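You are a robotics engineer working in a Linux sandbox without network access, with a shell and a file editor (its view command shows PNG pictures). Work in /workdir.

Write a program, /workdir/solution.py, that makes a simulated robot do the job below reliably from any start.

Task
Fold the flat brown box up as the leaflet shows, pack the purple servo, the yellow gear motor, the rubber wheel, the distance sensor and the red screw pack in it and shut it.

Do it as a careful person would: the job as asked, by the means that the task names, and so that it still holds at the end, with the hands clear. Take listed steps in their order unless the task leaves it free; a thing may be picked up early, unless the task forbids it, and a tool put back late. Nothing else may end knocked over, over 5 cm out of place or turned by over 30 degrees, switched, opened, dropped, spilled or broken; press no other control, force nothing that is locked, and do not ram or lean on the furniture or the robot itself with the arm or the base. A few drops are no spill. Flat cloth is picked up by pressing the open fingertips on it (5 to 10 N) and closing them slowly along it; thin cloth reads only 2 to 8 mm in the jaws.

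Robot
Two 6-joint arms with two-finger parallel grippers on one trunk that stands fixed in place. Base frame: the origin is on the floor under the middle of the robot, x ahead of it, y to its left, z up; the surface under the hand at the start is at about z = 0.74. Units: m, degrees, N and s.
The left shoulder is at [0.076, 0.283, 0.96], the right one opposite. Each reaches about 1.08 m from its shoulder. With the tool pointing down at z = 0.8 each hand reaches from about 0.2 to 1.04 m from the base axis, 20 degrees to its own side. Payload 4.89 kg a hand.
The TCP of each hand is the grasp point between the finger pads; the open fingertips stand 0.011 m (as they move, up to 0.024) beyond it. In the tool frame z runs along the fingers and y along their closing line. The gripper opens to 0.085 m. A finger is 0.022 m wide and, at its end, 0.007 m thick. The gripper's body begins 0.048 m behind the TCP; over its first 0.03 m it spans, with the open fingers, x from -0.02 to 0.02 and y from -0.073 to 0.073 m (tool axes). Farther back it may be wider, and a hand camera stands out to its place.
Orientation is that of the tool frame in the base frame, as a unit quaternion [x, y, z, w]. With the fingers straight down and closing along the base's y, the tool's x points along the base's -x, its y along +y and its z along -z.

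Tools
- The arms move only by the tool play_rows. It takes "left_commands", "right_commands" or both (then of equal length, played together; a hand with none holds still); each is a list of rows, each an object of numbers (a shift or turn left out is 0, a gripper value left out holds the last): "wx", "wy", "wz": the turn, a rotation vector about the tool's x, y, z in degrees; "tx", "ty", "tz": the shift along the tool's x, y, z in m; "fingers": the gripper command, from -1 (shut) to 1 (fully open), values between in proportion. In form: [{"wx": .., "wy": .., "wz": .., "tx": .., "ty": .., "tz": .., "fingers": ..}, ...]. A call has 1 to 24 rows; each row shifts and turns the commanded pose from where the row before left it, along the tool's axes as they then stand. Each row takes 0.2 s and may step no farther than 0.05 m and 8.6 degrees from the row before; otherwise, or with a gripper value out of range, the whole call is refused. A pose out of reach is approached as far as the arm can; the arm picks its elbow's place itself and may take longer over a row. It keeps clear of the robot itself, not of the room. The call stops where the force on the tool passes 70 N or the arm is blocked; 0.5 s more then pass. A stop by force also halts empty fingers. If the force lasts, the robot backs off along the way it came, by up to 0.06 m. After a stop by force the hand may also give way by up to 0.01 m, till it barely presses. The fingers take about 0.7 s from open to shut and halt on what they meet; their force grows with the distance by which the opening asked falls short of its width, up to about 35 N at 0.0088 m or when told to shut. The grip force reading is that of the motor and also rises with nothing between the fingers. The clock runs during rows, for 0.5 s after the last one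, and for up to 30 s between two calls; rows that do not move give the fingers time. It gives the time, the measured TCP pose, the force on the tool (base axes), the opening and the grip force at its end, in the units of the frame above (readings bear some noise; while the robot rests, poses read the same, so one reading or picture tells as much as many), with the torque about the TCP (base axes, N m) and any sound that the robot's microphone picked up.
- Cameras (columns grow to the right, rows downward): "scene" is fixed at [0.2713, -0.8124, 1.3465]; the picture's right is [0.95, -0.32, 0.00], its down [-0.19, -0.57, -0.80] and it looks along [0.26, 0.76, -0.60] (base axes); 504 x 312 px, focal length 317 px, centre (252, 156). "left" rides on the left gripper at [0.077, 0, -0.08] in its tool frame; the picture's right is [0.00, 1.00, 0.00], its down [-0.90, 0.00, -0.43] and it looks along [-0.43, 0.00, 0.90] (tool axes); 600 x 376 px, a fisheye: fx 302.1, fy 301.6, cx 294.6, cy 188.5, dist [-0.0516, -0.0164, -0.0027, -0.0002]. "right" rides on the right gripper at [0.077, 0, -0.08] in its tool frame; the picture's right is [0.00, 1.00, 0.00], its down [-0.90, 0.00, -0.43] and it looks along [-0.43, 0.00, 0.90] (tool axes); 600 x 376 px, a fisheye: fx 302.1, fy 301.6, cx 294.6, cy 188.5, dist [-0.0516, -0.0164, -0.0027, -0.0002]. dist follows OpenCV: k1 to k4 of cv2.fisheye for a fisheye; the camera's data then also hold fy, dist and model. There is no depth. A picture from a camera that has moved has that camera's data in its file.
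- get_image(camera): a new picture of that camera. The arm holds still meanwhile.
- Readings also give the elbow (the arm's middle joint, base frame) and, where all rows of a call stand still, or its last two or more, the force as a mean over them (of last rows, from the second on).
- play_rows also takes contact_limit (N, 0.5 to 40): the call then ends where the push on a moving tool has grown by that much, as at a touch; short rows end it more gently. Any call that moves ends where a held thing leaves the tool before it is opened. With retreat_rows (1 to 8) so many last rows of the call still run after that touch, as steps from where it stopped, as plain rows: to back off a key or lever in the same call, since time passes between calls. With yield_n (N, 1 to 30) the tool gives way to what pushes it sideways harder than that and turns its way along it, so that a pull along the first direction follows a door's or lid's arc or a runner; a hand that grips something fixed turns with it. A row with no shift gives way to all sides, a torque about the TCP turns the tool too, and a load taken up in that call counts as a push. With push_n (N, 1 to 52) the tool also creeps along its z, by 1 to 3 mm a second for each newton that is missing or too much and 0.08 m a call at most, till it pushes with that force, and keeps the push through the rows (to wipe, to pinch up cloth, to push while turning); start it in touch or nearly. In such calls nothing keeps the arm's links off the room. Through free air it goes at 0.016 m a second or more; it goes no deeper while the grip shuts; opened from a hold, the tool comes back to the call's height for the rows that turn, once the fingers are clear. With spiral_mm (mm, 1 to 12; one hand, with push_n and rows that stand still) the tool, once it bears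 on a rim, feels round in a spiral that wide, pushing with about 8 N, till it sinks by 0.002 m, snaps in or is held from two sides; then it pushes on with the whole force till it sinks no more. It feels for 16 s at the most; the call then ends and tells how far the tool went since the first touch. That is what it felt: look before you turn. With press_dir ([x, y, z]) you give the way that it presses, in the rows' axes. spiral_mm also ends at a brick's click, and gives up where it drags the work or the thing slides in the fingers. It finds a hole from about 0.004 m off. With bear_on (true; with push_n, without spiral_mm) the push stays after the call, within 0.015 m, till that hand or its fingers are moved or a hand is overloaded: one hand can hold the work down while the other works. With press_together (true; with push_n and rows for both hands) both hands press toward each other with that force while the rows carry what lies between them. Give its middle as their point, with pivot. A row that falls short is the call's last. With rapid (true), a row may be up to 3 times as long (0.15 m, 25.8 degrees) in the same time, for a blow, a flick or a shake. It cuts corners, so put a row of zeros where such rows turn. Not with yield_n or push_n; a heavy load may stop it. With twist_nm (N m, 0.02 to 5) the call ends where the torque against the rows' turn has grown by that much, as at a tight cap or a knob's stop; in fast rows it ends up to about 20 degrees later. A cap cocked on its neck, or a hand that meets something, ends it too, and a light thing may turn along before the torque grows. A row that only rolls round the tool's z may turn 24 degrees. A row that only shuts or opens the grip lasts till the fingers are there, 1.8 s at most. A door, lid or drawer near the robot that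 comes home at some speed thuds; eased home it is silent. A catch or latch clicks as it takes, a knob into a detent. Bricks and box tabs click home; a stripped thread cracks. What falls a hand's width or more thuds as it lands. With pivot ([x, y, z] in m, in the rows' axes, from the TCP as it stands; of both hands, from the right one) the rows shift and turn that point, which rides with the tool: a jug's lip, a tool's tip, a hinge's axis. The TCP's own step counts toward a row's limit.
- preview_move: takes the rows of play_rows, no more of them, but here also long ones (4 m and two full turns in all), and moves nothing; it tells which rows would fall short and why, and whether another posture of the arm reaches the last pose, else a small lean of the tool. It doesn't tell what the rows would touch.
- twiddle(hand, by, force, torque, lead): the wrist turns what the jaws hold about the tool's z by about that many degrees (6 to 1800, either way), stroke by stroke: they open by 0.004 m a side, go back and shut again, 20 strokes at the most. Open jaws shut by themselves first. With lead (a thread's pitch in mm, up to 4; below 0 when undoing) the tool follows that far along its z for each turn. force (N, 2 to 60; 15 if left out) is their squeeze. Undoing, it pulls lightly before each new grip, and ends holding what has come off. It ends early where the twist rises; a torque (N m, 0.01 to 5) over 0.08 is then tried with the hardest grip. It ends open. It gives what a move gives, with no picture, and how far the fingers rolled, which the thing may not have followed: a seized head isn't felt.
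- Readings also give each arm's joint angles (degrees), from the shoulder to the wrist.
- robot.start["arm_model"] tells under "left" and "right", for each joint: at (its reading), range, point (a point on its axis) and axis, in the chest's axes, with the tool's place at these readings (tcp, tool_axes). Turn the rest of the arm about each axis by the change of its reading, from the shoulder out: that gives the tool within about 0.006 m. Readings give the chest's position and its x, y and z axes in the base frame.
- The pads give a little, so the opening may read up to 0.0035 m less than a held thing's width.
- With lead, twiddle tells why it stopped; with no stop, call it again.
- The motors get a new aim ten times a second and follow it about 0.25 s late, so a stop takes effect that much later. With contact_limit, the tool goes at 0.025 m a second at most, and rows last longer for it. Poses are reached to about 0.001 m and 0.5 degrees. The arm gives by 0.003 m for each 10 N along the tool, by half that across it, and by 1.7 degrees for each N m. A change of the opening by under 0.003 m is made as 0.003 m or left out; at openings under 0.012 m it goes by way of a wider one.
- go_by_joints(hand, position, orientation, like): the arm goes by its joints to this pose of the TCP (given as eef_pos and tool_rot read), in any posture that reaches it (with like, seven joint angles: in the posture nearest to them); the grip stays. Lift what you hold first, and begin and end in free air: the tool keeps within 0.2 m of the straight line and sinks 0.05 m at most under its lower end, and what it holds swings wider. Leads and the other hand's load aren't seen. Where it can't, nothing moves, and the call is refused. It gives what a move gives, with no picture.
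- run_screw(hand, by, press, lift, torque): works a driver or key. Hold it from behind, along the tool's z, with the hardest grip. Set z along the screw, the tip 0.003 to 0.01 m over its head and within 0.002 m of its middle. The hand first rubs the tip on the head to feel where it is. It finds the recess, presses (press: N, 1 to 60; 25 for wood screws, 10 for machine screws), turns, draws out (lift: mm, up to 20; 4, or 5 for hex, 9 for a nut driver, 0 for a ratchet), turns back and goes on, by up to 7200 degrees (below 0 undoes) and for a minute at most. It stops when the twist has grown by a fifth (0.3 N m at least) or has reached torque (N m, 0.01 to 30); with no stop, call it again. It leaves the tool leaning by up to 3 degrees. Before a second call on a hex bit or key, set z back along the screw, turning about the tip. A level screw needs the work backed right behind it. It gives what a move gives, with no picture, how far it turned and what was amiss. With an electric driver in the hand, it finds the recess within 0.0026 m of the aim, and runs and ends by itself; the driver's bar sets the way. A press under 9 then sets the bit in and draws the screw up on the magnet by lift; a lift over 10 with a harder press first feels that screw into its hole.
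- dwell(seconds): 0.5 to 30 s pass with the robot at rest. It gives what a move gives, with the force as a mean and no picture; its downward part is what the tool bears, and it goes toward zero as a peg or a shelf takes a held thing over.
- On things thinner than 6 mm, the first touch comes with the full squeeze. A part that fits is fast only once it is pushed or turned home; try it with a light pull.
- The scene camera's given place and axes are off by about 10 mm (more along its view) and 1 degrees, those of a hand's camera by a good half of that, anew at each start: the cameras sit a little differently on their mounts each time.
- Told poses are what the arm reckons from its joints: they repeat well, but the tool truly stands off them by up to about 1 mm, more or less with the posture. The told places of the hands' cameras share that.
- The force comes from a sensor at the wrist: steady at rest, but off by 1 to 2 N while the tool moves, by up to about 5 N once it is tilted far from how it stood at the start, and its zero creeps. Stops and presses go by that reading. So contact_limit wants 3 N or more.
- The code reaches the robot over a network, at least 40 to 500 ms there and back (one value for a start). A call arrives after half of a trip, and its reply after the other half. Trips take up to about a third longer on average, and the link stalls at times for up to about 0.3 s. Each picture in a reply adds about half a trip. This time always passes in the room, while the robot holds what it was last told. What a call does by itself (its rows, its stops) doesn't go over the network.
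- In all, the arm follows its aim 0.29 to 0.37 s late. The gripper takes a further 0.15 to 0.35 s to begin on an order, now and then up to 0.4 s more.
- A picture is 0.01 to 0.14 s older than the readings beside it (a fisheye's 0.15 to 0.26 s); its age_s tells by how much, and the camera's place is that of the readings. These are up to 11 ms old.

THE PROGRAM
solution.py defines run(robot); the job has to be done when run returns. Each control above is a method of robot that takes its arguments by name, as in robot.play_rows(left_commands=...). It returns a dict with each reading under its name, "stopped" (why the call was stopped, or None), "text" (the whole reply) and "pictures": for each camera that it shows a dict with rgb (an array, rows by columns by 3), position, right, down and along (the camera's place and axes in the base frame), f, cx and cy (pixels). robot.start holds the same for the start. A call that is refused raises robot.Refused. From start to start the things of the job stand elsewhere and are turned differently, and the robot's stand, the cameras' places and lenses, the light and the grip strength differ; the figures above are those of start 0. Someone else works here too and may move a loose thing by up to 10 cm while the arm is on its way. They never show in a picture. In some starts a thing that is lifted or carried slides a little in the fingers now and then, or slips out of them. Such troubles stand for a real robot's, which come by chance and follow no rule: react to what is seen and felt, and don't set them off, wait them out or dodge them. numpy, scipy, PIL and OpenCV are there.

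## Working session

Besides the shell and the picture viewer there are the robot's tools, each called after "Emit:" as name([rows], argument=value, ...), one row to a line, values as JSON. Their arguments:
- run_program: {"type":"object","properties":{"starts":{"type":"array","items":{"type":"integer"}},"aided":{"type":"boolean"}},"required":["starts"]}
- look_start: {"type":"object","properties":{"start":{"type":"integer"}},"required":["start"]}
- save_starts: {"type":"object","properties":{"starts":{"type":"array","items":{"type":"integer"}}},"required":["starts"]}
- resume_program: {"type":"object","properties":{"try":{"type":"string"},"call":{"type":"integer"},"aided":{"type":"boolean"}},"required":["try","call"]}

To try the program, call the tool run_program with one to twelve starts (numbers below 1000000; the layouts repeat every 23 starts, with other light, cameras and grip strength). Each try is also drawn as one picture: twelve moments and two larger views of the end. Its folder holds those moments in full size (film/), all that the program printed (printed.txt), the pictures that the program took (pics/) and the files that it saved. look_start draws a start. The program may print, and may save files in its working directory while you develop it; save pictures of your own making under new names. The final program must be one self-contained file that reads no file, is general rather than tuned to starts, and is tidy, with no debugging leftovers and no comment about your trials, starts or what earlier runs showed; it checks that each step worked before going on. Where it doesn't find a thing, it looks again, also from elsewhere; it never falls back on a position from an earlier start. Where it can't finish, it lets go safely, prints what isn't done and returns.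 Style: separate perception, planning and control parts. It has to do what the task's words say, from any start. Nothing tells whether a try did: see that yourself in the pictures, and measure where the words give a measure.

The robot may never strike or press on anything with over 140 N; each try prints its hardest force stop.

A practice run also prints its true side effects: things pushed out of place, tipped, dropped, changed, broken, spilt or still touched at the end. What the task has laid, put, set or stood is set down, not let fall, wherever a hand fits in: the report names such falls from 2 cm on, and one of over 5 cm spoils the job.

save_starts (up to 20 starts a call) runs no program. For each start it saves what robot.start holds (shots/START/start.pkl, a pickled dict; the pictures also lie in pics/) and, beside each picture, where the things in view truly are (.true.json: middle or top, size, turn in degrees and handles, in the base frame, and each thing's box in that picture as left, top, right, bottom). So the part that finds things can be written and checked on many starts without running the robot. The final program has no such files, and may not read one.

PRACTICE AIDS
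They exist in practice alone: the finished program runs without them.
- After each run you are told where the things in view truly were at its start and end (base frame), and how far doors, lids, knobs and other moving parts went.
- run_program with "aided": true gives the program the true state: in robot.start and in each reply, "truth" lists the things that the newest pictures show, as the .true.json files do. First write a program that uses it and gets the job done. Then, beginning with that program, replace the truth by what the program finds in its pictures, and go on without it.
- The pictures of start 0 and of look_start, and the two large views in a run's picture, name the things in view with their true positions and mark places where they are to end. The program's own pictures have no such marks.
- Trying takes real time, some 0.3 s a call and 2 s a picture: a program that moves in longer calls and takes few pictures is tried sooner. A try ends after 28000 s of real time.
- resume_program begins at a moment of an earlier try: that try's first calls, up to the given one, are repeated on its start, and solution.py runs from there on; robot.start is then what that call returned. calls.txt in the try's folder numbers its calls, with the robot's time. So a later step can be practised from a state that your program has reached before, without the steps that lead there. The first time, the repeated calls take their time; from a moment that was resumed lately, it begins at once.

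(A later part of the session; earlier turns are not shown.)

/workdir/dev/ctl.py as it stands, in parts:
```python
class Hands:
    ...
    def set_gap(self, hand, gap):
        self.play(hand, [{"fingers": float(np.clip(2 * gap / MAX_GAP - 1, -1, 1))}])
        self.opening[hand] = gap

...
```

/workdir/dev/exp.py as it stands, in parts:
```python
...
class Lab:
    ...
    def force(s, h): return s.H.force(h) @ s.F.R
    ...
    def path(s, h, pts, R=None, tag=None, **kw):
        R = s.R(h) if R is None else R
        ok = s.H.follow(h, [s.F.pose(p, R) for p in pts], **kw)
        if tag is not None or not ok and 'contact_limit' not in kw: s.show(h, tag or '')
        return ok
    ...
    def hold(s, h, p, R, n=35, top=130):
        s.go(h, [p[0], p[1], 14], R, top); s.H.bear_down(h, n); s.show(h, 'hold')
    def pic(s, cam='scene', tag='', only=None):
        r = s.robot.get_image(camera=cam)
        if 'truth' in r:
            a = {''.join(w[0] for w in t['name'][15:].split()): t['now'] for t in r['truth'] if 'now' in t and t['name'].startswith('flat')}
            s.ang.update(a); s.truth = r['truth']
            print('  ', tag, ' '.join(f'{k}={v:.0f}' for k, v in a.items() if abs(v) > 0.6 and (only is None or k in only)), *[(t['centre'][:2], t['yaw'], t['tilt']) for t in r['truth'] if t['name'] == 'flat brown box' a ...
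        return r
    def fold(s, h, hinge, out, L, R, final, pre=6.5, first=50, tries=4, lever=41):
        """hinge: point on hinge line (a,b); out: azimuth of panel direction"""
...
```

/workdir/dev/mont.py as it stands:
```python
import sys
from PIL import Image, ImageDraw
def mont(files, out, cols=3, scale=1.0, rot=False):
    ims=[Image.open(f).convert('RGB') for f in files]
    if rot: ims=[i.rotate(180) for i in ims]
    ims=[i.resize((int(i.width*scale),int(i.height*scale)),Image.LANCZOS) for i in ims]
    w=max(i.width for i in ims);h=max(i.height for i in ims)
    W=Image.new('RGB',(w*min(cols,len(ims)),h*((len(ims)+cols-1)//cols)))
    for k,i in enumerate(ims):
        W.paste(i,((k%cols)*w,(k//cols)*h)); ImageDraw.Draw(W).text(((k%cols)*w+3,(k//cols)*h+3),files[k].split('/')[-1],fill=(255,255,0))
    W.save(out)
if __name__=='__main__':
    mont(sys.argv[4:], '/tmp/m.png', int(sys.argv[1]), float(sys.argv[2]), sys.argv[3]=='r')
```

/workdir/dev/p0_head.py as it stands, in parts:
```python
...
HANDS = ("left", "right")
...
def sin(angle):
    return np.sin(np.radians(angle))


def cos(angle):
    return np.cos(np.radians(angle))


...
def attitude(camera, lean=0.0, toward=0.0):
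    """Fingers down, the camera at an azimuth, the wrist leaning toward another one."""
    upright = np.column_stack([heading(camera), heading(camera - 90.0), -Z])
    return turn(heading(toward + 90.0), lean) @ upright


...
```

Emit:
resume_program(try="013_start0", call=52, aided=true)

```text
start 0: the program ran to its end; ended at 144 s after 18 calls; force stops 0; side effects: spares is still touched; spares inner is still touched; picture: runs/014_start0/film.png
truly, at the start (base frame, m): flat brown box middle [0.423, -0.108, 0.741], turned 172.0 degrees; purple servo middle [0.495, 0.162, 0.75], turned 114.0 degrees; flat brown box inside top [0.423, -0.11, 0.743], turned 172.0 degrees; yellow gear motor middle [0.727, 0.214, 0.749], turned 131.0 degrees; rubber wheel middle [0.597, 0.21, 0.749], turned 67.0 degrees; distance sensor middle [0.707, 0.032, 0.749], turned -121.0 degrees; red screw pack middle [0.629, -0.004, 0.749], turned 67.0 degrees; box leaflet middle [0.817, -0.257, 0.873], turned -87.0 degrees; flat brown box left back ear middle [0.519, -0.235, 0.741], turned to 0.0 degrees (shut 90.0, open 0.0); flat brown box left side middle [0.535, -0.124, 0.741], turned to -0.0 degrees (shut 90.0, open 0.0); flat brown box left lid wing middle [0.494, -0.345, 0.741], turned to 0.0 degrees (shut 90.0, open 0.0); flat brown box left front ear middle [0.551, -0.013, 0.741], turned to -0.0 degrees (shut 90.0, open 0.0); flat brown box back wall middle [0.407, -0.221, 0.741], turned to -0.0 degrees (shut 90.0, open 0.0); flat brown box lid middle [0.392, -0.327, 0.741], turned to 0.0 degrees (shut 90.0, open 0.0); flat brown box inner wall middle [0.447, 0.063, 0.741], turned to -0.0 degrees (shut 90.0, open 0.0); flat brown box lid flap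 middle [0.378, -0.43, 0.741], turned to 0.0 degrees (shut 90.0, open 0.0)
truly, at the end (base frame, m): flat brown box middle [0.426, -0.109, 0.741], turned 172.0 degrees; purple servo middle [0.495, 0.162, 0.75], turned 114.0 degrees; yellow gear motor middle [0.727, 0.214, 0.749], turned 131.0 degrees; rubber wheel middle [0.597, 0.21, 0.749], turned 67.0 degrees; distance sensor middle [0.707, 0.032, 0.749], turned -121.0 degrees; red screw pack middle [0.629, -0.004, 0.749], turned 67.0 degrees; flat brown box inner wall middle [0.433, -0.062, 0.803], turned to 26.4 degrees (shut 90.0, open 0.0); flat brown box wall top middle [0.438, -0.035, 0.796], turned to 43.3 degrees (shut 90.0, open 0.0); flat brown box back wall middle [0.41, -0.221, 0.742], turned to 0.5 degrees (shut 90.0, open 0.0); flat brown box front wall middle [0.439, -0.028, 0.768], turned to 98.9 degrees (shut 90.0, open 0.0); flat brown box left front ear middle [0.507, -0.056, 0.773], turned to 129.0 degrees (shut 90.0, open 0.0); flat brown box right front ear middle [0.364, -0.035, 0.773], turned to 129.7 degrees (shut 90.0, open 0.0); flat brown box left back ear middle [0.503, -0.234, 0.767], turned to -0.4 degrees (shut 90.0, open 0.0); flat brown box right back ear middle [0.317, -0.207, 0.767], turned to -0.5 degrees (shut 90.0, open 0.0); flat brown box left side middle [0.519, -0.123, 0.767], turned to 73.7 degrees (shut 90.0, open 0.0); flat brown box right side middle [0.333, -0.095, 0.767], turned to 73.3 degrees (shut 90.0, open 0.0)
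truly, parts that move: flat brown box left back ear turns from 90 (shut) to 0 (open) degrees: 0 at the start, -0.4 to 0.4 on the way, -0.4 at the end; flat brown box left side turns from 90 (shut) to 0 (open) degrees: -0 at the start, -0 to 133.8 on the way, 73.7 at the end; flat brown box left lid wing turns from 90 (shut) to 0 (open) degrees: 0 at the start, 0 to 0 on the way, -0 at the end; flat brown box left front ear turns from 90 (shut) to 0 (open) degrees: -0 at the start, -0.1 to 146.4 on the way, 129 at the end; flat brown box back wall turns from 90 (shut) to 0 (open) degrees: -0 at the start, -0 to 0.5 on the way, 0.5 at the end; flat brown box lid turns from 90 (shut) to 0 (open) degrees: 0 at the start, -0.5 to 0 on the way, -0.5 at the end; flat brown box inner wall turns from 90 (shut) to 0 (open) degrees: -0 at the start, -0 to 26.4 on the way, 26.4 at the end; flat brown box lid flap turns from 90 (shut) to 0 (open) degrees: 0 at the start, 0 to 0 on the way, 0 at the end
frame 426.6,-108.6,-8.3 5
pre l 0.3,208.3,0.2 F -1.3,18.1,9.4
lift l -0.0,173.1,71.7 F -1.3,3.3,0.6
    iw=14 wt=30 fw=22 ls=69 rs=66 lfe=76
up l -0.3,94.9,97.3 F 0.2,1.8,1.1
    iw=9 wt=35 fw=71 lfe=81 rfe=81 ls=68 rs=66
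roll l -0.6,73.9,92.4 F 0.1,1.2,2.0
    iw=9 wt=34 fw=85 rfe=94 lfe=93 ls=68
roll l -0.5,58.1,78.5 F -1.0,0.6,4.9
    iw=11 wt=38 fw=98 rfe=116 lfe=116 ls=70 rs=69
roll l -0.1,51.6,65.5 F -4.7,1.6,23.3
    iw=26 wt=43 fw=99 lfe=129 rfe=130 ls=74 rs=73
    iw=26 wt=43 fw=99 lfe=129 rfe=130 ls=74 rs=73
    iw=26 wt=43 fw=99 lfe=129 rfe=130 ls=74 rs=73
```

```bash
cd /workdir; cat > dev/last.sh <<'E'
# usage: last.sh N cols scale [pattern]
cd $(ls -d /workdir/runs/* | tail -1)/pics; python3 /workdir/dev/mont.py $2 $3 n $(ls *$4*.png | tail -$1); pwd; tail -1 ../calls.txt
E
sh dev/last.sh 6 3 1
```

```text
/workdir/runs/014_start0/pics
70 143.7 s get_image
```

View /tmp/m.png

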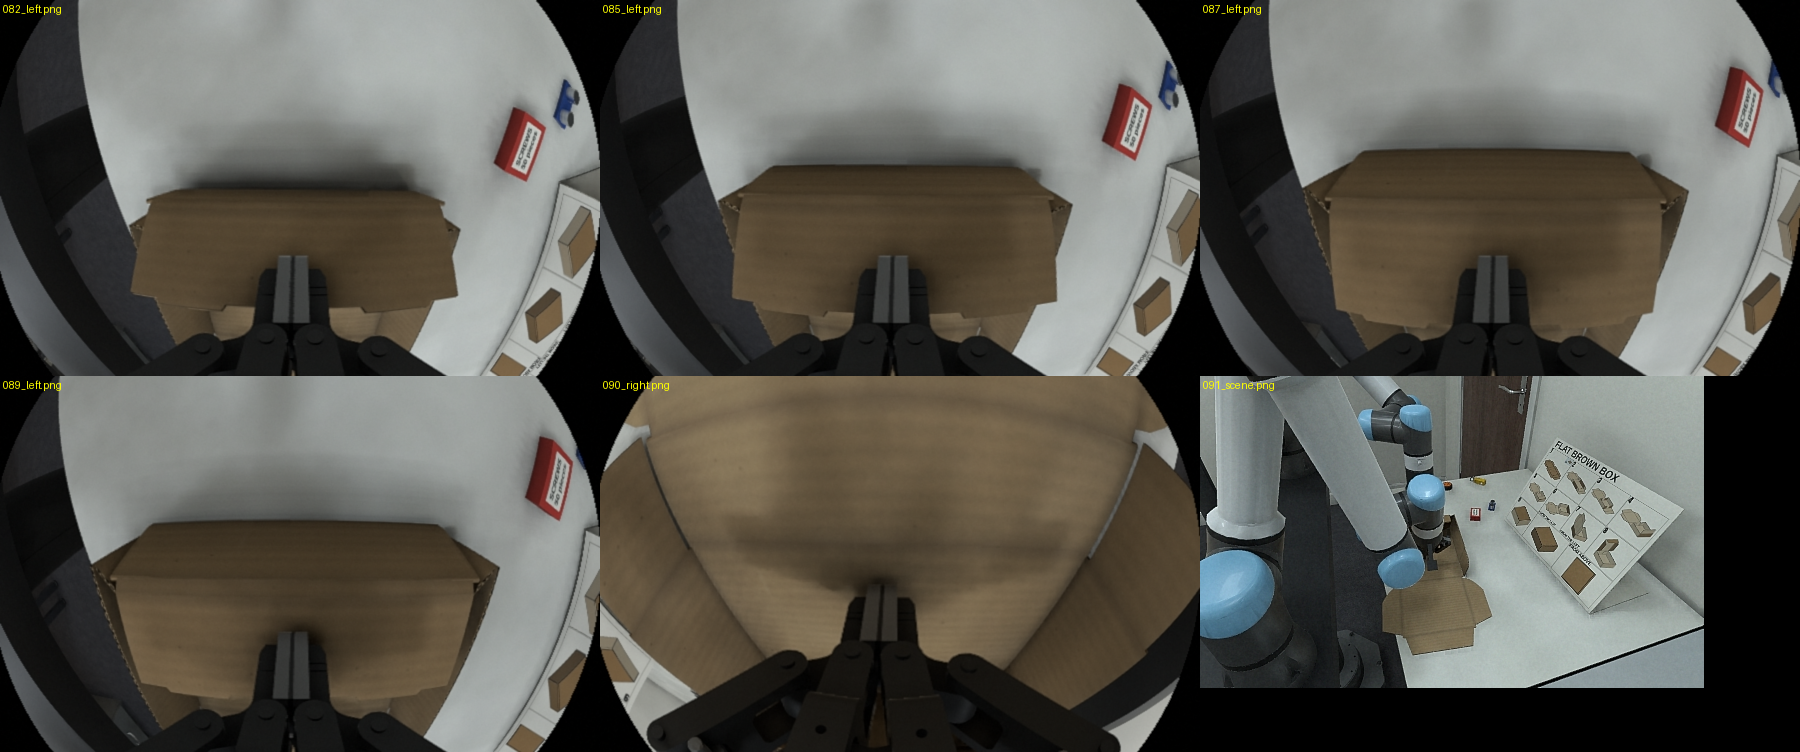

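```bash
cd /workdir; ls; ls dev; cat dev/p0_head.py dev/kin.py
```

```text
__pycache__
dev
pics
runs
shots
solution.py
start0
base0.py
base1.py
ctl.py
e1.py
e2.py
e3.py
e4.py
e5.py
e6.py
e7.py
exp.py
kin.py
last.sh
mk.sh
model0.py
mont.py
p0_head.py
vis0.py
"""Fold a flat mailer box, pack five parts into it and shut it, with two arms.

All lengths are millimetres, all angles degrees. The box frame has its origin in
the middle of the box's floor on the table: a runs across the box, b toward its
front wall, z up. A hand's pose is that of its closed fingertips.
"""
import itertools
import math
from collections import namedtuple

import cv2
import numpy as np
from scipy.optimize import least_squares
from scipy.spatial.transform import Rotation

X, Y, Z = np.eye(3)
HANDS = ("left", "right")
Pose = namedtuple("Pose", "p R")


class Trouble(Exception):
    """A step could not be done."""


def other(hand):
    return "right" if hand == "left" else "left"


def sin(angle):
    return np.sin(np.radians(angle))


def cos(angle):
    return np.cos(np.radians(angle))


def unit(v):
    return v / np.maximum(np.linalg.norm(v, axis=-1, keepdims=True), 1e-12)


def wrap(angle):
    return (angle + 180.0) % 360.0 - 180.0


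def turn(axis, angle):
    return Rotation.from_rotvec(unit(np.asarray(axis, float)) * math.radians(angle)).as_matrix()


def heading(angle):
    return np.array([cos(angle), sin(angle), 0.0])


def azimuth(v):
    return math.degrees(math.atan2(v[1], v[0]))


def attitude(camera, lean=0.0, toward=0.0):
    """Fingers down, the camera at an azimuth, the wrist leaning toward another one."""
    upright = np.column_stack([heading(camera), heading(camera - 90.0), -Z])
    return turn(heading(toward + 90.0), lean) @ upright


class Frame:
    """A level frame: an origin and a turn about the vertical."""

    def __init__(self, origin, angle):
        self.origin = np.array(origin, float)
        self.angle = float(angle)
        self.R = turn(Z, angle)

    def point(self, local):
        return self.origin + np.asarray(local, float) @ self.R.T

    def local(self, point):
        return (np.asarray(point, float) - self.origin) @ self.R

    def pose(self, local, R):
        return Pose(self.point(local), self.R @ R)


TIP = 24.0          # closed fingertips beyond the TCP
MAX_GAP = 85.0


class Arm:
    """Kinematics of one arm in its elbow-up posture, and its body as spheres."""

    def __init__(self, model, chest, side):
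        point = np.array(model["point"]) * 1000 + chest
        self.side = side
        self.base = point[0]
        self.upper = np.linalg.norm(np.cross(point[3] - point[1], model["axis"][1]))
        self.fore = np.linalg.norm(point[4] - point[3])
        self.offset = abs((point[5] - point[0]) @ np.array(model["axis"][1]))
        self.wrist = np.hypot(*(point[6] - point[5])[:2])
        self.tool = point[5][2] - model["tcp"][2] * 1000 - chest[2] + TIP
        self.range = np.delete(np.array(model["range"]), 2, axis=0)

    def solve(self, p, R):
        """Joint angles, the chain's points and the spare reach for arrays of poses."""
        along = R[..., 2]
        centre = p - self.tool * along
        d = centre - self.base
        radius = np.maximum(np.hypot(d[..., 0], d[..., 1]), self.offset + 1)
        psi = np.arctan2(d[..., 1], d[..., 0]) + self.side * np.arcsin(self.offset / radius)
        out = np.stack([np.cos(psi), np.sin(psi), 0 * psi], -1)
        inward = -self.side * np.cross(Z, out)
        w = unit(np.cross(along, np.cross(Z, out)))
        knee = centre - self.wrist * w
        r, z = np.sum((knee - self.base) * out, -1), (knee - self.base)[..., 2]
        span = np.hypot(r, z)
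        bend = np.arccos(np.clip((span**2 - self.upper**2 - self.fore**2) / (2 * self.upper * self.fore), -1, 1))
        lift = np.arctan2(r, z) - np.arctan2(self.fore * np.sin(bend), self.upper + self.fore * np.cos(bend))
        pitch = lift + bend + np.pi / 2 - np.arctan2(np.sum(w * out, -1), w[..., 2])
        swing = np.arccos(np.clip(np.sum(along * inward, -1), -1, 1))
        roll = self.side * np.arctan2(-np.sum(w * R[..., 1], -1), -np.sum(w * R[..., 0], -1))
        joints = np.degrees(np.stack([-self.side * psi, lift, bend, pitch, swing, roll], -1))
        elbow = self.base + self.upper * (np.sin(lift)[..., None] * out + np.cos(lift)[..., None] * Z)
        chain = dict(inward=inward, elbow=elbow, knee=knee, centre=centre, w=w)
        return joints, chain, self.upper + self.fore - span

    def posed(self, p, along, roll):
        """The pose with the given fingertip place, finger direction and last joint angle."""
        w = self.solve(p, np.column_stack([X, Y, along]))[1]["w"]
        x = turn(along, -self.side * roll) @ -w
        return Pose(p, np.column_stack([x, np.cross(along, x), along]))

    def between(self, start, end, count):
        """Poses on a straight line, with the last joint turning the way its range allows."""
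        rolls = [self.solve(*pose)[0][5] for pose in (start, end)]
        return [self.posed(start.p + s * (end.p - start.p),
                           unit(start.R[:, 2] + s * (end.R[:, 2] - start.R[:, 2])),
                           rolls[0] + s * (rolls[1] - rolls[0]))
                for s in np.linspace(0, 1, count + 1)[1:]]


def shortening(gap):
    """How far the fingertips draw back as the jaws open."""
    return 57.0 - math.sqrt(57.0**2 - (gap / 2 - 5.5)**2)
```

```bash
cd /workdir; cat dev/ctl.py dev/exp.py dev/mk.sh dev/last.sh dev/mont.py dev/vis0.py; cat dev/e6.py dev/e7.py
```

```text
class Hands:
    """Moves the hands by rows and keeps track of what they were told."""

    def __init__(self, robot):
        self.robot = robot
        self.reading = robot.start
        self.aim = {hand: self.pose(hand) for hand in HANDS}
        self.opening = {hand: self.gap(hand) for hand in HANDS}

    def pose(self, hand):
        R = Rotation.from_quat(self.reading[hand + "_tool_rot"]).as_matrix()
        return Pose(np.array(self.reading[hand + "_eef_pos"]) * 1000 + TIP * R[:, 2], R)

    def force(self, hand):
        return np.array(self.reading[hand + "_force"])

    def gap(self, hand):
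        return self.reading[hand + "_finger_gap"] * 1000

    def play(self, hand, rows, **options):
        for first in range(0, len(rows), 24):
            self.reading = self.robot.play_rows(**{hand + "_commands": rows[first:first + 24]}, **options)
            if self.reading["stopped"]:
                return False
        return True

    def follow(self, hand, poses, step=40.0, rest=0, **options):
        """Passes through the poses; tells whether it got to the last without a stop."""
        rows, last = [], self.aim[hand]
        for pose in poses:
            rows += rows_between(last, pose, step)
            last = pose
        done = self.play(hand, rows + [{}] * rest, **options)
        self.aim[hand] = last if done else self.pose(hand)
        return done

    def shift(self, hand, by, **options):
        return self.follow(hand, [Pose(self.aim[hand].p + by, self.aim[hand].R)], **options)

    def set_gap(self, hand, gap):
        self.play(hand, [{"fingers": float(np.clip(2 * gap / MAX_GAP - 1, -1, 1))}])
        self.opening[hand] = gap

    def bear_down(self, hand, force):
        """Presses straight down and keeps that push while the other hand works."""
        down = [float(v) for v in self.pose(hand).R.T @ -Z]
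        self.play(hand, [{}] * 10, push_n=force, press_dir=down, bear_on=True)
        self.aim[hand] = self.pose(hand)


def rows_between(start, end, step):
    a, b = (pose.p - TIP * pose.R[:, 2] for pose in (start, end))
    twist = Rotation.from_matrix(start.R.T @ end.R).as_rotvec()
    count = max(1, math.ceil(np.linalg.norm(b - a) / step - 1e-6),
                math.ceil(math.degrees(np.linalg.norm(twist)) / 8.0))
    rows, R = [], start.R
    for _ in range(count):
        values = [*(R.T @ (b - a) / count / 1000), *np.degrees(twist / count)]
        rows.append({key: float(v) for key, v in zip(("tx", "ty", "tz", "wx", "wy", "wz"), values)})
        R = R @ Rotation.from_rotvec(twist / count).as_matrix()
    return rows

np.set_printoptions(suppress=True, linewidth=200, precision=1)
def f1(v): return ','.join(f'{u:.1f}' for u in v)
class Lab:
    def __init__(s, robot, org=(423, -108), th=-7.93):
        s.robot = robot; s.H = Hands(robot); s.F = Frame([*org, 740], th)
        s.A = {h: Arm(ARM_MODEL[h], np.array([0, 0, 960.]), 1 if h == 'left' else -1) for h in HANDS}
        s.ang = {}
    def tip(s, h): return s.F.local(s.H.pose(h).p)
    def aim(s, h): return s.F.local(s.H.aim[h].p)
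    def R(s, h): return s.F.R.T @ s.H.aim[h].R
    def force(s, h): return s.H.force(h) @ s.F.R
    def show(s, h, tag=''):
        x = [l[:60] for l in s.H.reading['text'].split('\n') if not l.startswith(('t:', 'left', 'right', 'chest'))]
        print(f"{tag} {h[0]} {f1(s.tip(h))} F {f1(s.force(h))}", *x)
    def path(s, h, pts, R=None, tag=None, **kw):
        R = s.R(h) if R is None else R
        ok = s.H.follow(h, [s.F.pose(p, R) for p in pts], **kw)
        if tag is not None or not ok and 'contact_limit' not in kw: s.show(h, tag or '')
        return ok
    def go(s, h, p, R=None, top=130):
        """up, over, down"""
        R = s.R(h) if R is None else R
        a = s.H.aim[h]; e = s.F.pose(p, R)
        z = max(top + 740, e.p[2])
        a1 = Pose(np.r_[a.p[:2], max(z, a.p[2])], a.R); e1 = Pose(np.r_[e.p[:2], z], e.R)
        n = max(2, int(abs(s.A[h].solve(*a1)[0][5] - s.A[h].solve(*e1)[0][5]) / 15))
        if not s.H.follow(h, [a1] + s.A[h].between(a1, e1, n) + [e]): s.show(h, 'GO STOPPED')
        if np.linalg.norm(s.H.pose(h).p - e.p) > 2: s.show(h, 'GO OFF ' + f1(p)); s.H.aim[h] = s.H.pose(h)
    def hold(s, h, p, R, n=35, top=130):
        s.go(h, [p[0], p[1], 14], R, top); s.H.bear_down(h, n); s.show(h, 'hold')
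    def pic(s, cam='scene', tag='', only=None):
        r = s.robot.get_image(camera=cam)
        if 'truth' in r:
            a = {''.join(w[0] for w in t['name'][15:].split()): t['now'] for t in r['truth'] if 'now' in t and t['name'].startswith('flat')}
            s.ang.update(a); s.truth = r['truth']
            print('  ', tag, ' '.join(f'{k}={v:.0f}' for k, v in a.items() if abs(v) > 0.6 and (only is None or k in only)), *[(t['centre'][:2], t['yaw'], t['tilt']) for t in r['truth'] if t['name'] == 'flat brown box' and (t['yaw'] != 172 or t['tilt'])])
        return r
    def fold(s, h, hinge, out, L, R, final, pre=6.5, first=50, tries=4, lever=41):
        """hinge: point on hinge line (a,b); out: azimuth of panel direction"""
        o = heading(out); c = np.array([*hinge, 0.]); 
        def edge(t, pre, dz): return c + o * (10.5 + (L - pre) * cos(t) + 1.5 * sin(t)) + Z * (dz + (L - pre * 0.9) * sin(t))
        s.go(h, c + o * (L + 17) + Z * 6, R)
        for k in range(tries):
            s.path(h, [c + o * (L + 15) + Z * 0.5], step=8)
            s.path(h, [c + o * (L + 10) + Z * 0.3, edge(0, pre, -2.5)], step=2.5, rest=1)
            s.path(h, [edge(t, pre if t < 25 else pre - (t - 25) * 0.12, -2.5) for t in np.linspace(0, first, 13)[1:]], step=2.5, rest=2, tag='lift')
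            if np.linalg.norm(s.force(h)) > 2.0: break
            s.path(h, [c + o * (L + 22) + Z * s.aim(h)[2], c + o * (L + 20) + Z * 6])
        else: return False
        z0 = s.aim(h)[2]
        pts = [c + o * (10.8 + (L - 3) * cos(t) + 1.5 * sin(t)) + Z * (z0 + (lever + 1.5 - z0) * (t - first) / (90 - first)) for t in np.linspace(first, 90, 6)[1:-1]]
        face = lambda t: c + o * (11 + lever * cos(t) + 1.5 * sin(t)) + Z * (1.5 + lever * sin(t) - 1.5 * cos(t))
        pts += [face(t) for t in np.linspace(90, final, 8)]
        s.path(h, pts, step=5, rest=2, tag='over')
        s.pic(h, 'max')
        s.path(h, [face(t) + Z * 2 for t in np.linspace(final, 90, 5)] + [face(90) + o * 22], step=8)
        s.pic(h, 'free')
        return True
    def ear(s, h, sa, sb, R, final=160, rho=42, z=20, top=130):
        c = np.array([sa * 90, sb * 83.3, z])
        at = lambda e: c + rho * np.array([-sa * sin(e - 21.6), sb * cos(e - 21.6), 0])
        s.go(h, at(-22), R, top)
        s.path(h, [at(e) for e in np.linspace(-22, final, 16)[1:]], step=9, rest=2, tag='ear')
        s.pic(h, 'max')
        s.path(h, [at(e) for e in np.linspace(final, 55, 8)[1:]], step=14)
        s.pic(h, 'free')
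    def refit(s, cam='scene'):
        r = s.robot.get_image(camera=cam)
        M = {'left side': (86.5, 0), 'right side': (-86.5, 0), 'front wall': (0, 86.5), 'back wall': (0, -86.5)}
        P, Q = [], []
        for t in r['truth']:
            if t['name'] == 'flat brown box': P.append((0, 0)); Q.append(t['centre'][:2]); yaw = t['yaw']
            if t['name'][15:] in M: P.append(M[t['name'][15:]]); Q.append(t['pivot'][:2])
        P = np.array(P, float); Q = np.array(Q) * 1000
        f = lambda x: np.r_[(P @ turn(Z, x[2])[:2, :2].T + x[:2] - Q).ravel(), wrap(x[2] + 180 - yaw)]
        x = least_squares(f, [*Q[0], yaw - 180]).x
        s.F = Frame([x[0], x[1], 740], wrap(x[2])); print('frame', f1(x), len(P))
    def grip(s, h, g): s.H.set_gap(h, g)
cd /workdir/dev; cat p0_head.py kin.py ctl.py model0.py exp.py $1 > ../solution.py; python3 -m py_compile ../solution.py
# usage: last.sh N cols scale [pattern]
cd $(ls -d /workdir/runs/* | tail -1)/pics; python3 /workdir/dev/mont.py $2 $3 n $(ls *$4*.png | tail -$1); pwd; tail -1 ../calls.txt
import sys
from PIL import Image, ImageDraw
def mont(files, out, cols=3, scale=1.0, rot=False):
    ims=[Image.open(f).convert('RGB') for f in files]
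    if rot: ims=[i.rotate(180) for i in ims]
    ims=[i.resize((int(i.width*scale),int(i.height*scale)),Image.LANCZOS) for i in ims]
    w=max(i.width for i in ims);h=max(i.height for i in ims)
    W=Image.new('RGB',(w*min(cols,len(ims)),h*((len(ims)+cols-1)//cols)))
    for k,i in enumerate(ims):
        W.paste(i,((k%cols)*w,(k//cols)*h)); ImageDraw.Draw(W).text(((k%cols)*w+3,(k//cols)*h+3),files[k].split('/')[-1],fill=(255,255,0))
    W.save(out)
if __name__=='__main__':
    mont(sys.argv[4:], '/tmp/m.png', int(sys.argv[1]), float(sys.argv[2]), sys.argv[3]=='r')
import numpy as np, cv2, json, math
def load(path):
    c=json.load(open(path.replace('.png','.json')))
    c={k:(np.array(v) if isinstance(v,list) else v) for k,v in c.items()}
    c['rgb']=cv2.imread(path)[:,:,::-1].copy(); return c
def project(c,P):
    d=np.asarray(P,float)-c['position']
    x=d@c['right'];y=d@c['down'];z=d@c['along']
    if 'dist' in c:
        r=np.hypot(x,y)+1e-12; th=np.arctan2(r,z); k=c['dist']; t2=th*th
        td=th*(1+t2*(k[0]+t2*(k[1]+t2*(k[2]+t2*k[3]))))
        td=np.where(th>1.3,10,td)
        return np.stack([c['f']*td*x/r+c['cx'],c['fy']*td*y/r+c['cy']],-1)
    z=np.maximum(z,1e-3)
    return np.stack([c['f']*x/z+c['cx'],c['f']*y/z+c['cy']],-1)
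def rectify(c,org,th,ar,br,z,res):
    # image: columns = b, rows = a
    a=np.arange(ar[0],ar[1],res);b=np.arange(br[0],br[1],res)
    B,A=np.meshgrid(b,a);t=math.radians(th)
    P=np.stack([org[0]+A*math.cos(t)-B*math.sin(t),org[1]+A*math.sin(t)+B*math.cos(t),np.full_like(A,z)],-1)
    uv=project(c,P).astype(np.float32)
    return cv2.remap(c['rgb'],uv[...,0],uv[...,1],cv2.INTER_CUBIC)
def run(robot):
    s = Lab(robot)
    for h in HANDS: s.H.set_gap(h, 0)
    s.hold('right', (0, -55), attitude(270, 22, 270))
    s.fold('left', (86.5, 35), 0, 53.5, attitude(0), 140)
    s.go('left', [60, 120, 130], attitude(90))
    s.fold('left', (-86.5, 35), 180, 53.5, attitude(180), 140)
    s.ear('left', -1, 1, attitude(90, 10, 90))
    s.ear('left', 1, 1, attitude(90, 10, 90))
    s.pic()
def run(robot):
    s = Lab(robot); h = 'left'
    s.path(h, [s.aim(h) * [1, 1, 0] + Z * 130]); s.refit()
    R = attitude(90); L = 109.5; pre = 4.5
    c = np.array([0, 86.5, 0])
    def edge(t, pre, dz): return c + Y * (10.5 + (L - pre) * cos(t) + 1.5 * sin(t)) + Z * (dz + (L - pre * 0.9) * sin(t))
    s.go(h, c + Y * (L + 17) + Z * 6, R)
    for k in range(4):
        s.path(h, [c + Y * (L + 15) + Z * 0.5], step=8)
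        s.path(h, [c + Y * (L + 10) + Z * 0.3, edge(0, pre, -2)], step=2.5, rest=1, tag='pre')
        s.path(h, [edge(t, pre, -2) for t in np.linspace(0, 45, 13)[1:]], step=4, rest=2, tag='lift')
        s.pic(h)
        if np.linalg.norm(s.force(h)) > 1.5: break
        s.path(h, [c + Y * (L + 22) + Z * s.aim(h)[2], c + Y * (L + 20) + Z * 6])
    s.path(h, [edge(60, 4, -6), edge(75, 4, -9), [0, 95, 98]], step=6, rest=2, tag='up'); s.pic(h)
    C = lambda f: np.array([0, 84 + 11 - 42 * sin(f), 56 + 42 * cos(f)])
    for f0 in (0, 30, 60):
        s.path(h, [C(f) for f in np.linspace(f0, f0 + 30, 4)[1:]], step=5, rest=2, tag='roll'); s.pic(h)
    s.pic('right'); s.pic()
```

```bash
cd /workdir; ls start0 start0/pics shots/0 shots/0/pics runs; cat shots/0/pics/000_scene.true.json | head -c 6000
```

```text
runs:
003_start0
004_start0
005_start4
006_start0
007_start0
008_start0
009_start0
010_start0
011_start0
012_start0
013_start0
014_start0

shots/0:
pics
start.pkl

shots/0/pics:
000_left.json
000_left.png
000_left.true.json
000_right.json
000_right.png
000_right.true.json
000_scene.json
000_scene.png
000_scene.true.json

start0:
pics

start0/pics:
000_left.json
000_left.png
000_right.json
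000_right.png
000_scene.json
000_scene.png
{"time_s": 0.0, "things": [{"name": "flat brown box", "centre": [0.423, -0.108, 0.741], "size": [0.173, 0.173, 0.003], "yaw": 172.0, "tilt": 0, "foot_top_z": [0.74, 0.743], "box": [194, 151, 259, 194]}, {"name": "purple servo", "centre": [0.495, 0.162, 0.75], "size": [0.054, 0.042, 0.02], "yaw": 114.0, "tilt": 0, "foot_top_z": [0.74, 0.76], "box": [218, 114, 233, 126]}, {"name": "flat brown box inside", "top": [0.423, -0.11, 0.743], "size": [0.146, 0.136], "yaw": 172.0}, {"name": "yellow gear motor", "centre": [0.727, 0.214, 0.749], "size": [0.065, 0.036, 0.019], "yaw": 131.0, "tilt": 0, "foot_top_z": [0.74, 0.759], "box": [270, 101, 286, 110]}, {"name": "rubber wheel", "centre": [0.597, 0.21, 0.749], "size": [0.041, 0.041, 0.018], "yaw": 67.0, "tilt": 0, "foot_top_z": [0.74, 0.758], "box": [242, 106, 253, 115]}, {"name": "distance sensor", "centre": [0.707, 0.032, 0.749], "size": [0.046, 0.022, 0.018], "yaw": -121.0, "tilt": 0, "foot_top_z": [0.74, 0.758], "box": [288, 124, 296, 135]}, {"name": "red screw pack", "centre": [0.629, -0.004, 0.749], "size": [0.052, 0.034, 0.018], "yaw": 67.0, "tilt": 0, "foot_top_z": [0.74, 0.758], "box": [270, 132, 281, 145]}, {"name": "box leaflet", "centre": [0.817, -0.257, 0.873], "size": [0.42, 0.193, 0.265], "yaw": -87.0, "tilt": 0, "foot_top_z": [0.74, 1.005], "box": [304, 72, 485, 239]}, {"name": "flat brown box left back ear", "centre": [0.519, -0.235, 0.741], "handles": [[0.506, -0.256, 0.741]], "moves": "turns", "axis": [-0.99, 0.14, 0.0], "pivot": [0.524, -0.206, 0.741], "now": 0.0, "shut_open": [90.0, 0.0], "box": [260, 184, 279, 201]}, {"name": "flat brown box left side", "centre": [0.535, -0.124, 0.741], "moves": "turns", "axis": [-0.14, -0.99, 0.0], "pivot": [0.509, -0.12, 0.741], "now":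 -0.0, "shut_open": [90.0, 0.0], "box": [248, 150, 277, 186]}, {"name": "flat brown box left lid wing", "centre": [0.494, -0.345, 0.741], "handles": [[0.508, -0.36, 0.741]], "moves": "turns", "axis": [-0.14, -0.99, 0.0], "pivot": [0.474, -0.339, 0.741], "now": 0.0, "shut_open": [90.0, 0.0], "box": [262, 202, 292, 249]}, {"name": "flat brown box left front ear", "centre": [0.551, -0.013, 0.741], "handles": [[0.543, 0.011, 0.741]], "moves": "turns", "axis": [0.99, -0.14, 0.0], "pivot": [0.547, -0.042, 0.741], "now": -0.0, "shut_open": [90.0, 0.0], "box": [246, 140, 263, 151]}, {"name": "flat brown box back wall", "centre": [0.407, -0.221, 0.741], "moves": "turns", "axis": [-0.99, 0.14, 0.0], "pivot": [0.411, -0.194, 0.741], "now": -0.0, "shut_open": [90.0, 0.0], "box": [196, 187, 263, 209]}, {"name": "flat brown box lid", "centre": [0.392, -0.327, 0.741], "moves": "turns", "axis": [-0.99, 0.14, 0.0], "pivot": [0.404, -0.247, 0.741], "now": 0.0, "shut_open": [90.0, 0.0], "box": [199, 200, 276, 263]}, {"name": "flat brown box inner wall", "centre": [0.447, 0.063, 0.741], "handles": [[0.45, 0.081, 0.741]], "moves": "turns", "axis": [0.99, -0.14, 0.0], "pivot": [0.443, 0.037, 0.741], "now": -0.0, "shut_open": [90.0, 0.0], "box": [194, 132, 244, 145]}, {"name": "flat brown box lid flap", "centre": [0.378, -0.43, 0.741], "handles": [[0.376, -0.445, 0.741]], "moves": "turns", "axis": [-0.99, 0.14, 0.0], "pivot": [0.381, -0.408, 0.741], "now": 0.0, "shut_open": [90.0, 0.0], "box": [205, 251, 274, 280]}]}
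```

View /workdir/start0/pics/000_scene.png

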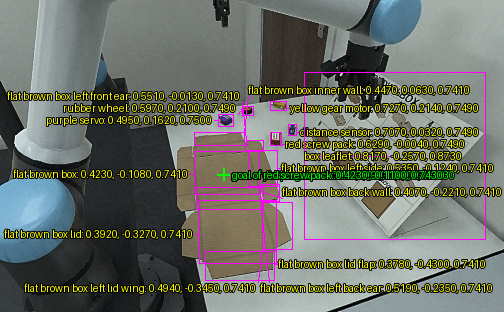

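```bash
cd /workdir/dev; cat > e8.py <<'EOF'
def run(robot):
    s = Lab(robot); h = 'left'
    for k in HANDS: s.H.set_gap(k, 0)
    s.hold('right', (0, -55), attitude(270, 22, 270))
    s.fold(h, (86.5, 35), 0, 53.5, attitude(0), 130)
    c = np.array([86.5, 35, 0.]); o = X; lever = 41
    face = lambda t: c + o * (11 + lever * cos(t) + 1.5 * sin(t)) + Z * (1.5 + lever * sin(t) - 1.5 * cos(t))
    for m in (130, 130, 150, 160, 170, 178):
        s.path(h, [face(t) for t in np.linspace(90, m, 8)], step=7, rest=2, tag=f'over{m}')
        s.pic(h, 'max')
        s.path(h, [face(t) + Z * 2 for t in np.linspace(m, 90, 5)] + [face(90) + o * 22], step=10)
        s.pic(h, 'free')
        if np.linalg.norm(s.force(h)) > 30: break
EOF
sh mk.sh e8.py
```

```text
(no output)
```

Emit:
run_program(starts=[0], aided=true)

```text
start 0: the program ran to its end; ended at 99 s after 48 calls; force stops 0; side effects: spares is still touched; picture: runs/015_start0/film.png
truly, at the start (base frame, m): flat brown box middle [0.423, -0.108, 0.741], turned 172.0 degrees; purple servo middle [0.495, 0.162, 0.75], turned 114.0 degrees; flat brown box inside top [0.423, -0.11, 0.743], turned 172.0 degrees; yellow gear motor middle [0.727, 0.214, 0.749], turned 131.0 degrees; rubber wheel middle [0.597, 0.21, 0.749], turned 67.0 degrees; distance sensor middle [0.707, 0.032, 0.749], turned -121.0 degrees; red screw pack middle [0.629, -0.004, 0.749], turned 67.0 degrees; box leaflet middle [0.817, -0.257, 0.873], turned -87.0 degrees; flat brown box left back ear middle [0.519, -0.235, 0.741], turned to 0.0 degrees (shut 90.0, open 0.0); flat brown box left side middle [0.535, -0.124, 0.741], turned to -0.0 degrees (shut 90.0, open 0.0); flat brown box left lid wing middle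 [0.494, -0.345, 0.741], turned to 0.0 degrees (shut 90.0, open 0.0); flat brown box left front ear middle [0.551, -0.013, 0.741], turned to -0.0 degrees (shut 90.0, open 0.0); flat brown box back wall middle [0.407, -0.221, 0.741], turned to -0.0 degrees (shut 90.0, open 0.0); flat brown box lid middle [0.392, -0.327, 0.741], turned to 0.0 degrees (shut 90.0, open 0.0); flat brown box inner wall middle [0.447, 0.063, 0.741], turned to -0.0 degrees (shut 90.0, open 0.0); flat brown box lid flap middle [0.378, -0.43, 0.741], turned to 0.0 degrees (shut 90.0, open 0.0)
truly, at the end (base frame, m): flat brown box middle [0.421, -0.108, 0.741], turned 174.0 degrees; purple servo middle [0.495, 0.162, 0.75], turned 114.0 degrees; rubber wheel middle [0.597, 0.21, 0.749], turned 67.0 degrees; distance sensor middle [0.707, 0.032, 0.749], turned -121.0 degrees; red screw pack middle [0.629, -0.004, 0.749], turned 67.0 degrees; flat brown box back wall middle [0.409, -0.22, 0.742], turned to 0.3 degrees (shut 90.0, open 0.0); flat brown box left side middle [0.507, -0.117, 0.768], turned to 91.6 degrees (shut 90.0, open 0.0); flat brown box left front ear middle [0.537, -0.014, 0.769], turned to -38.4 degrees (shut 90.0, open 0.0); flat brown box left back ear middle [0.513, -0.225, 0.768], turned to -38.4 degrees (shut 90.0, open 0.0); flat brown box right back ear middle [0.297, -0.207, 0.742], turned to 0.2 degrees (shut 90.0, open 0.0); flat brown box right side middle [0.309, -0.095, 0.742], turned to 0.2 degrees (shut 90.0, open 0.0); flat brown box lid middle [0.397, -0.328, 0.742], turned to -0.3 degrees (shut 90.0, open 0.0); flat brown box front wall middle [0.434, 0.005, 0.742], turned to 0.0 degrees (shut 90.0, open 0.0); flat brown box wall top middle [0.437,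 0.035, 0.742], turned to -0.0 degrees (shut 90.0, open 0.0); flat brown box left lid wing middle [0.499, -0.342, 0.742], turned to -0.0 degrees (shut 90.0, open 0.0); flat brown box right lid wing middle [0.295, -0.32, 0.742], turned to -0.0 degrees (shut 90.0, open 0.0)
truly, parts that move: flat brown box left back ear turns from 90 (shut) to 0 (open) degrees: 0 at the start, -77.9 to 0.3 on the way, -38.4 at the end; flat brown box left side turns from 90 (shut) to 0 (open) degrees: -0 at the start, -0 to 161 on the way, 91.6 at the end; flat brown box left lid wing turns from 90 (shut) to 0 (open) degrees: 0 at the start, 0 to 0 on the way, -0 at the end; flat brown box left front ear turns from 90 (shut) to 0 (open) degrees: -0 at the start, -77.9 to -0 on the way, -38.4 at the end; flat brown box back wall turns from 90 (shut) to 0 (open) degrees: -0 at the start, -0 to 0.3 on the way, 0.3 at the end; flat brown box lid turns from 90 (shut) to 0 (open) degrees: 0 at the start, -0.3 to 0 on the way, -0.3 at the end; flat brown box inner wall turns from 90 (shut) to 0 (open) degrees: -0 at the start, -0 to -0 on the way, -0 at the end; flat brown box lid flap turns from 90 (shut) to 0 (open) degrees: 0 at the start, 0 to 0 on the way, 0 at the end
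hold r 0.4,-55.4,6.4 F -5.8,-1.1,36.3
lift l 130.3,35.2,36.4 F 0.2,-0.3,-0.7
lift l 130.3,35.3,36.7 F -0.0,-0.4,-0.4
lift l 132.5,35.8,37.8 F 6.4,0.5,0.0
over l 73.5,35.5,35.8 F 2.5,0.0,3.2
   max ls=123 ([0.421, -0.108], 173.0, 0)
   free ls=64 ([0.421, -0.108], 173.0, 0)
over130 l 73.6,35.6,35.0 F 3.1,-0.9,2.0
   max ls=124 ([0.421, -0.108], 174.0, 0)
   free ls=68 ([0.421, -0.108], 174.0, 0)
over130 l 72.5,35.3,34.7 F 2.0,-0.4,2.9
   max ls=126 ([0.421, -0.108], 174.0, 0)
   free ls=70 ([0.421, -0.108], 174.0, 0)
over150 l 64.9,35.1,27.3 F 5.0,0.2,8.5
   max ls=141 lfe=-12 lbe=-12 ([0.421, -0.108], 174.0, 0)
   free ls=77 lfe=-1 lbe=-1 ([0.421, -0.108], 174.0, 0)
over160 l 61.9,34.9,24.4 F 5.6,1.4,15.3
   max ls=147 lfe=-28 lbe=-28 ([0.421, -0.108], 174.0, 0)
   free ls=82 lfe=-11 lbe=-11 ([0.421, -0.108], 174.0, 0)
over170 l 59.0,35.1,17.5 F 2.3,2.7,15.6
   max ls=158 lfe=-67 lbe=-67 ([0.421, -0.108], 174.0, 0)
   free ls=88 lfe=-33 lbe=-33 ([0.421, -0.108], 174.0, 0)
over178 l 58.5,35.0,15.1 F 1.6,2.4,23.6
   max ls=161 lfe=-78 lbe=-78 ([0.421, -0.108], 174.0, 0)
   free ls=92 lfe=-38 lbe=-38 ([0.421, -0.108], 174.0, 0)
```

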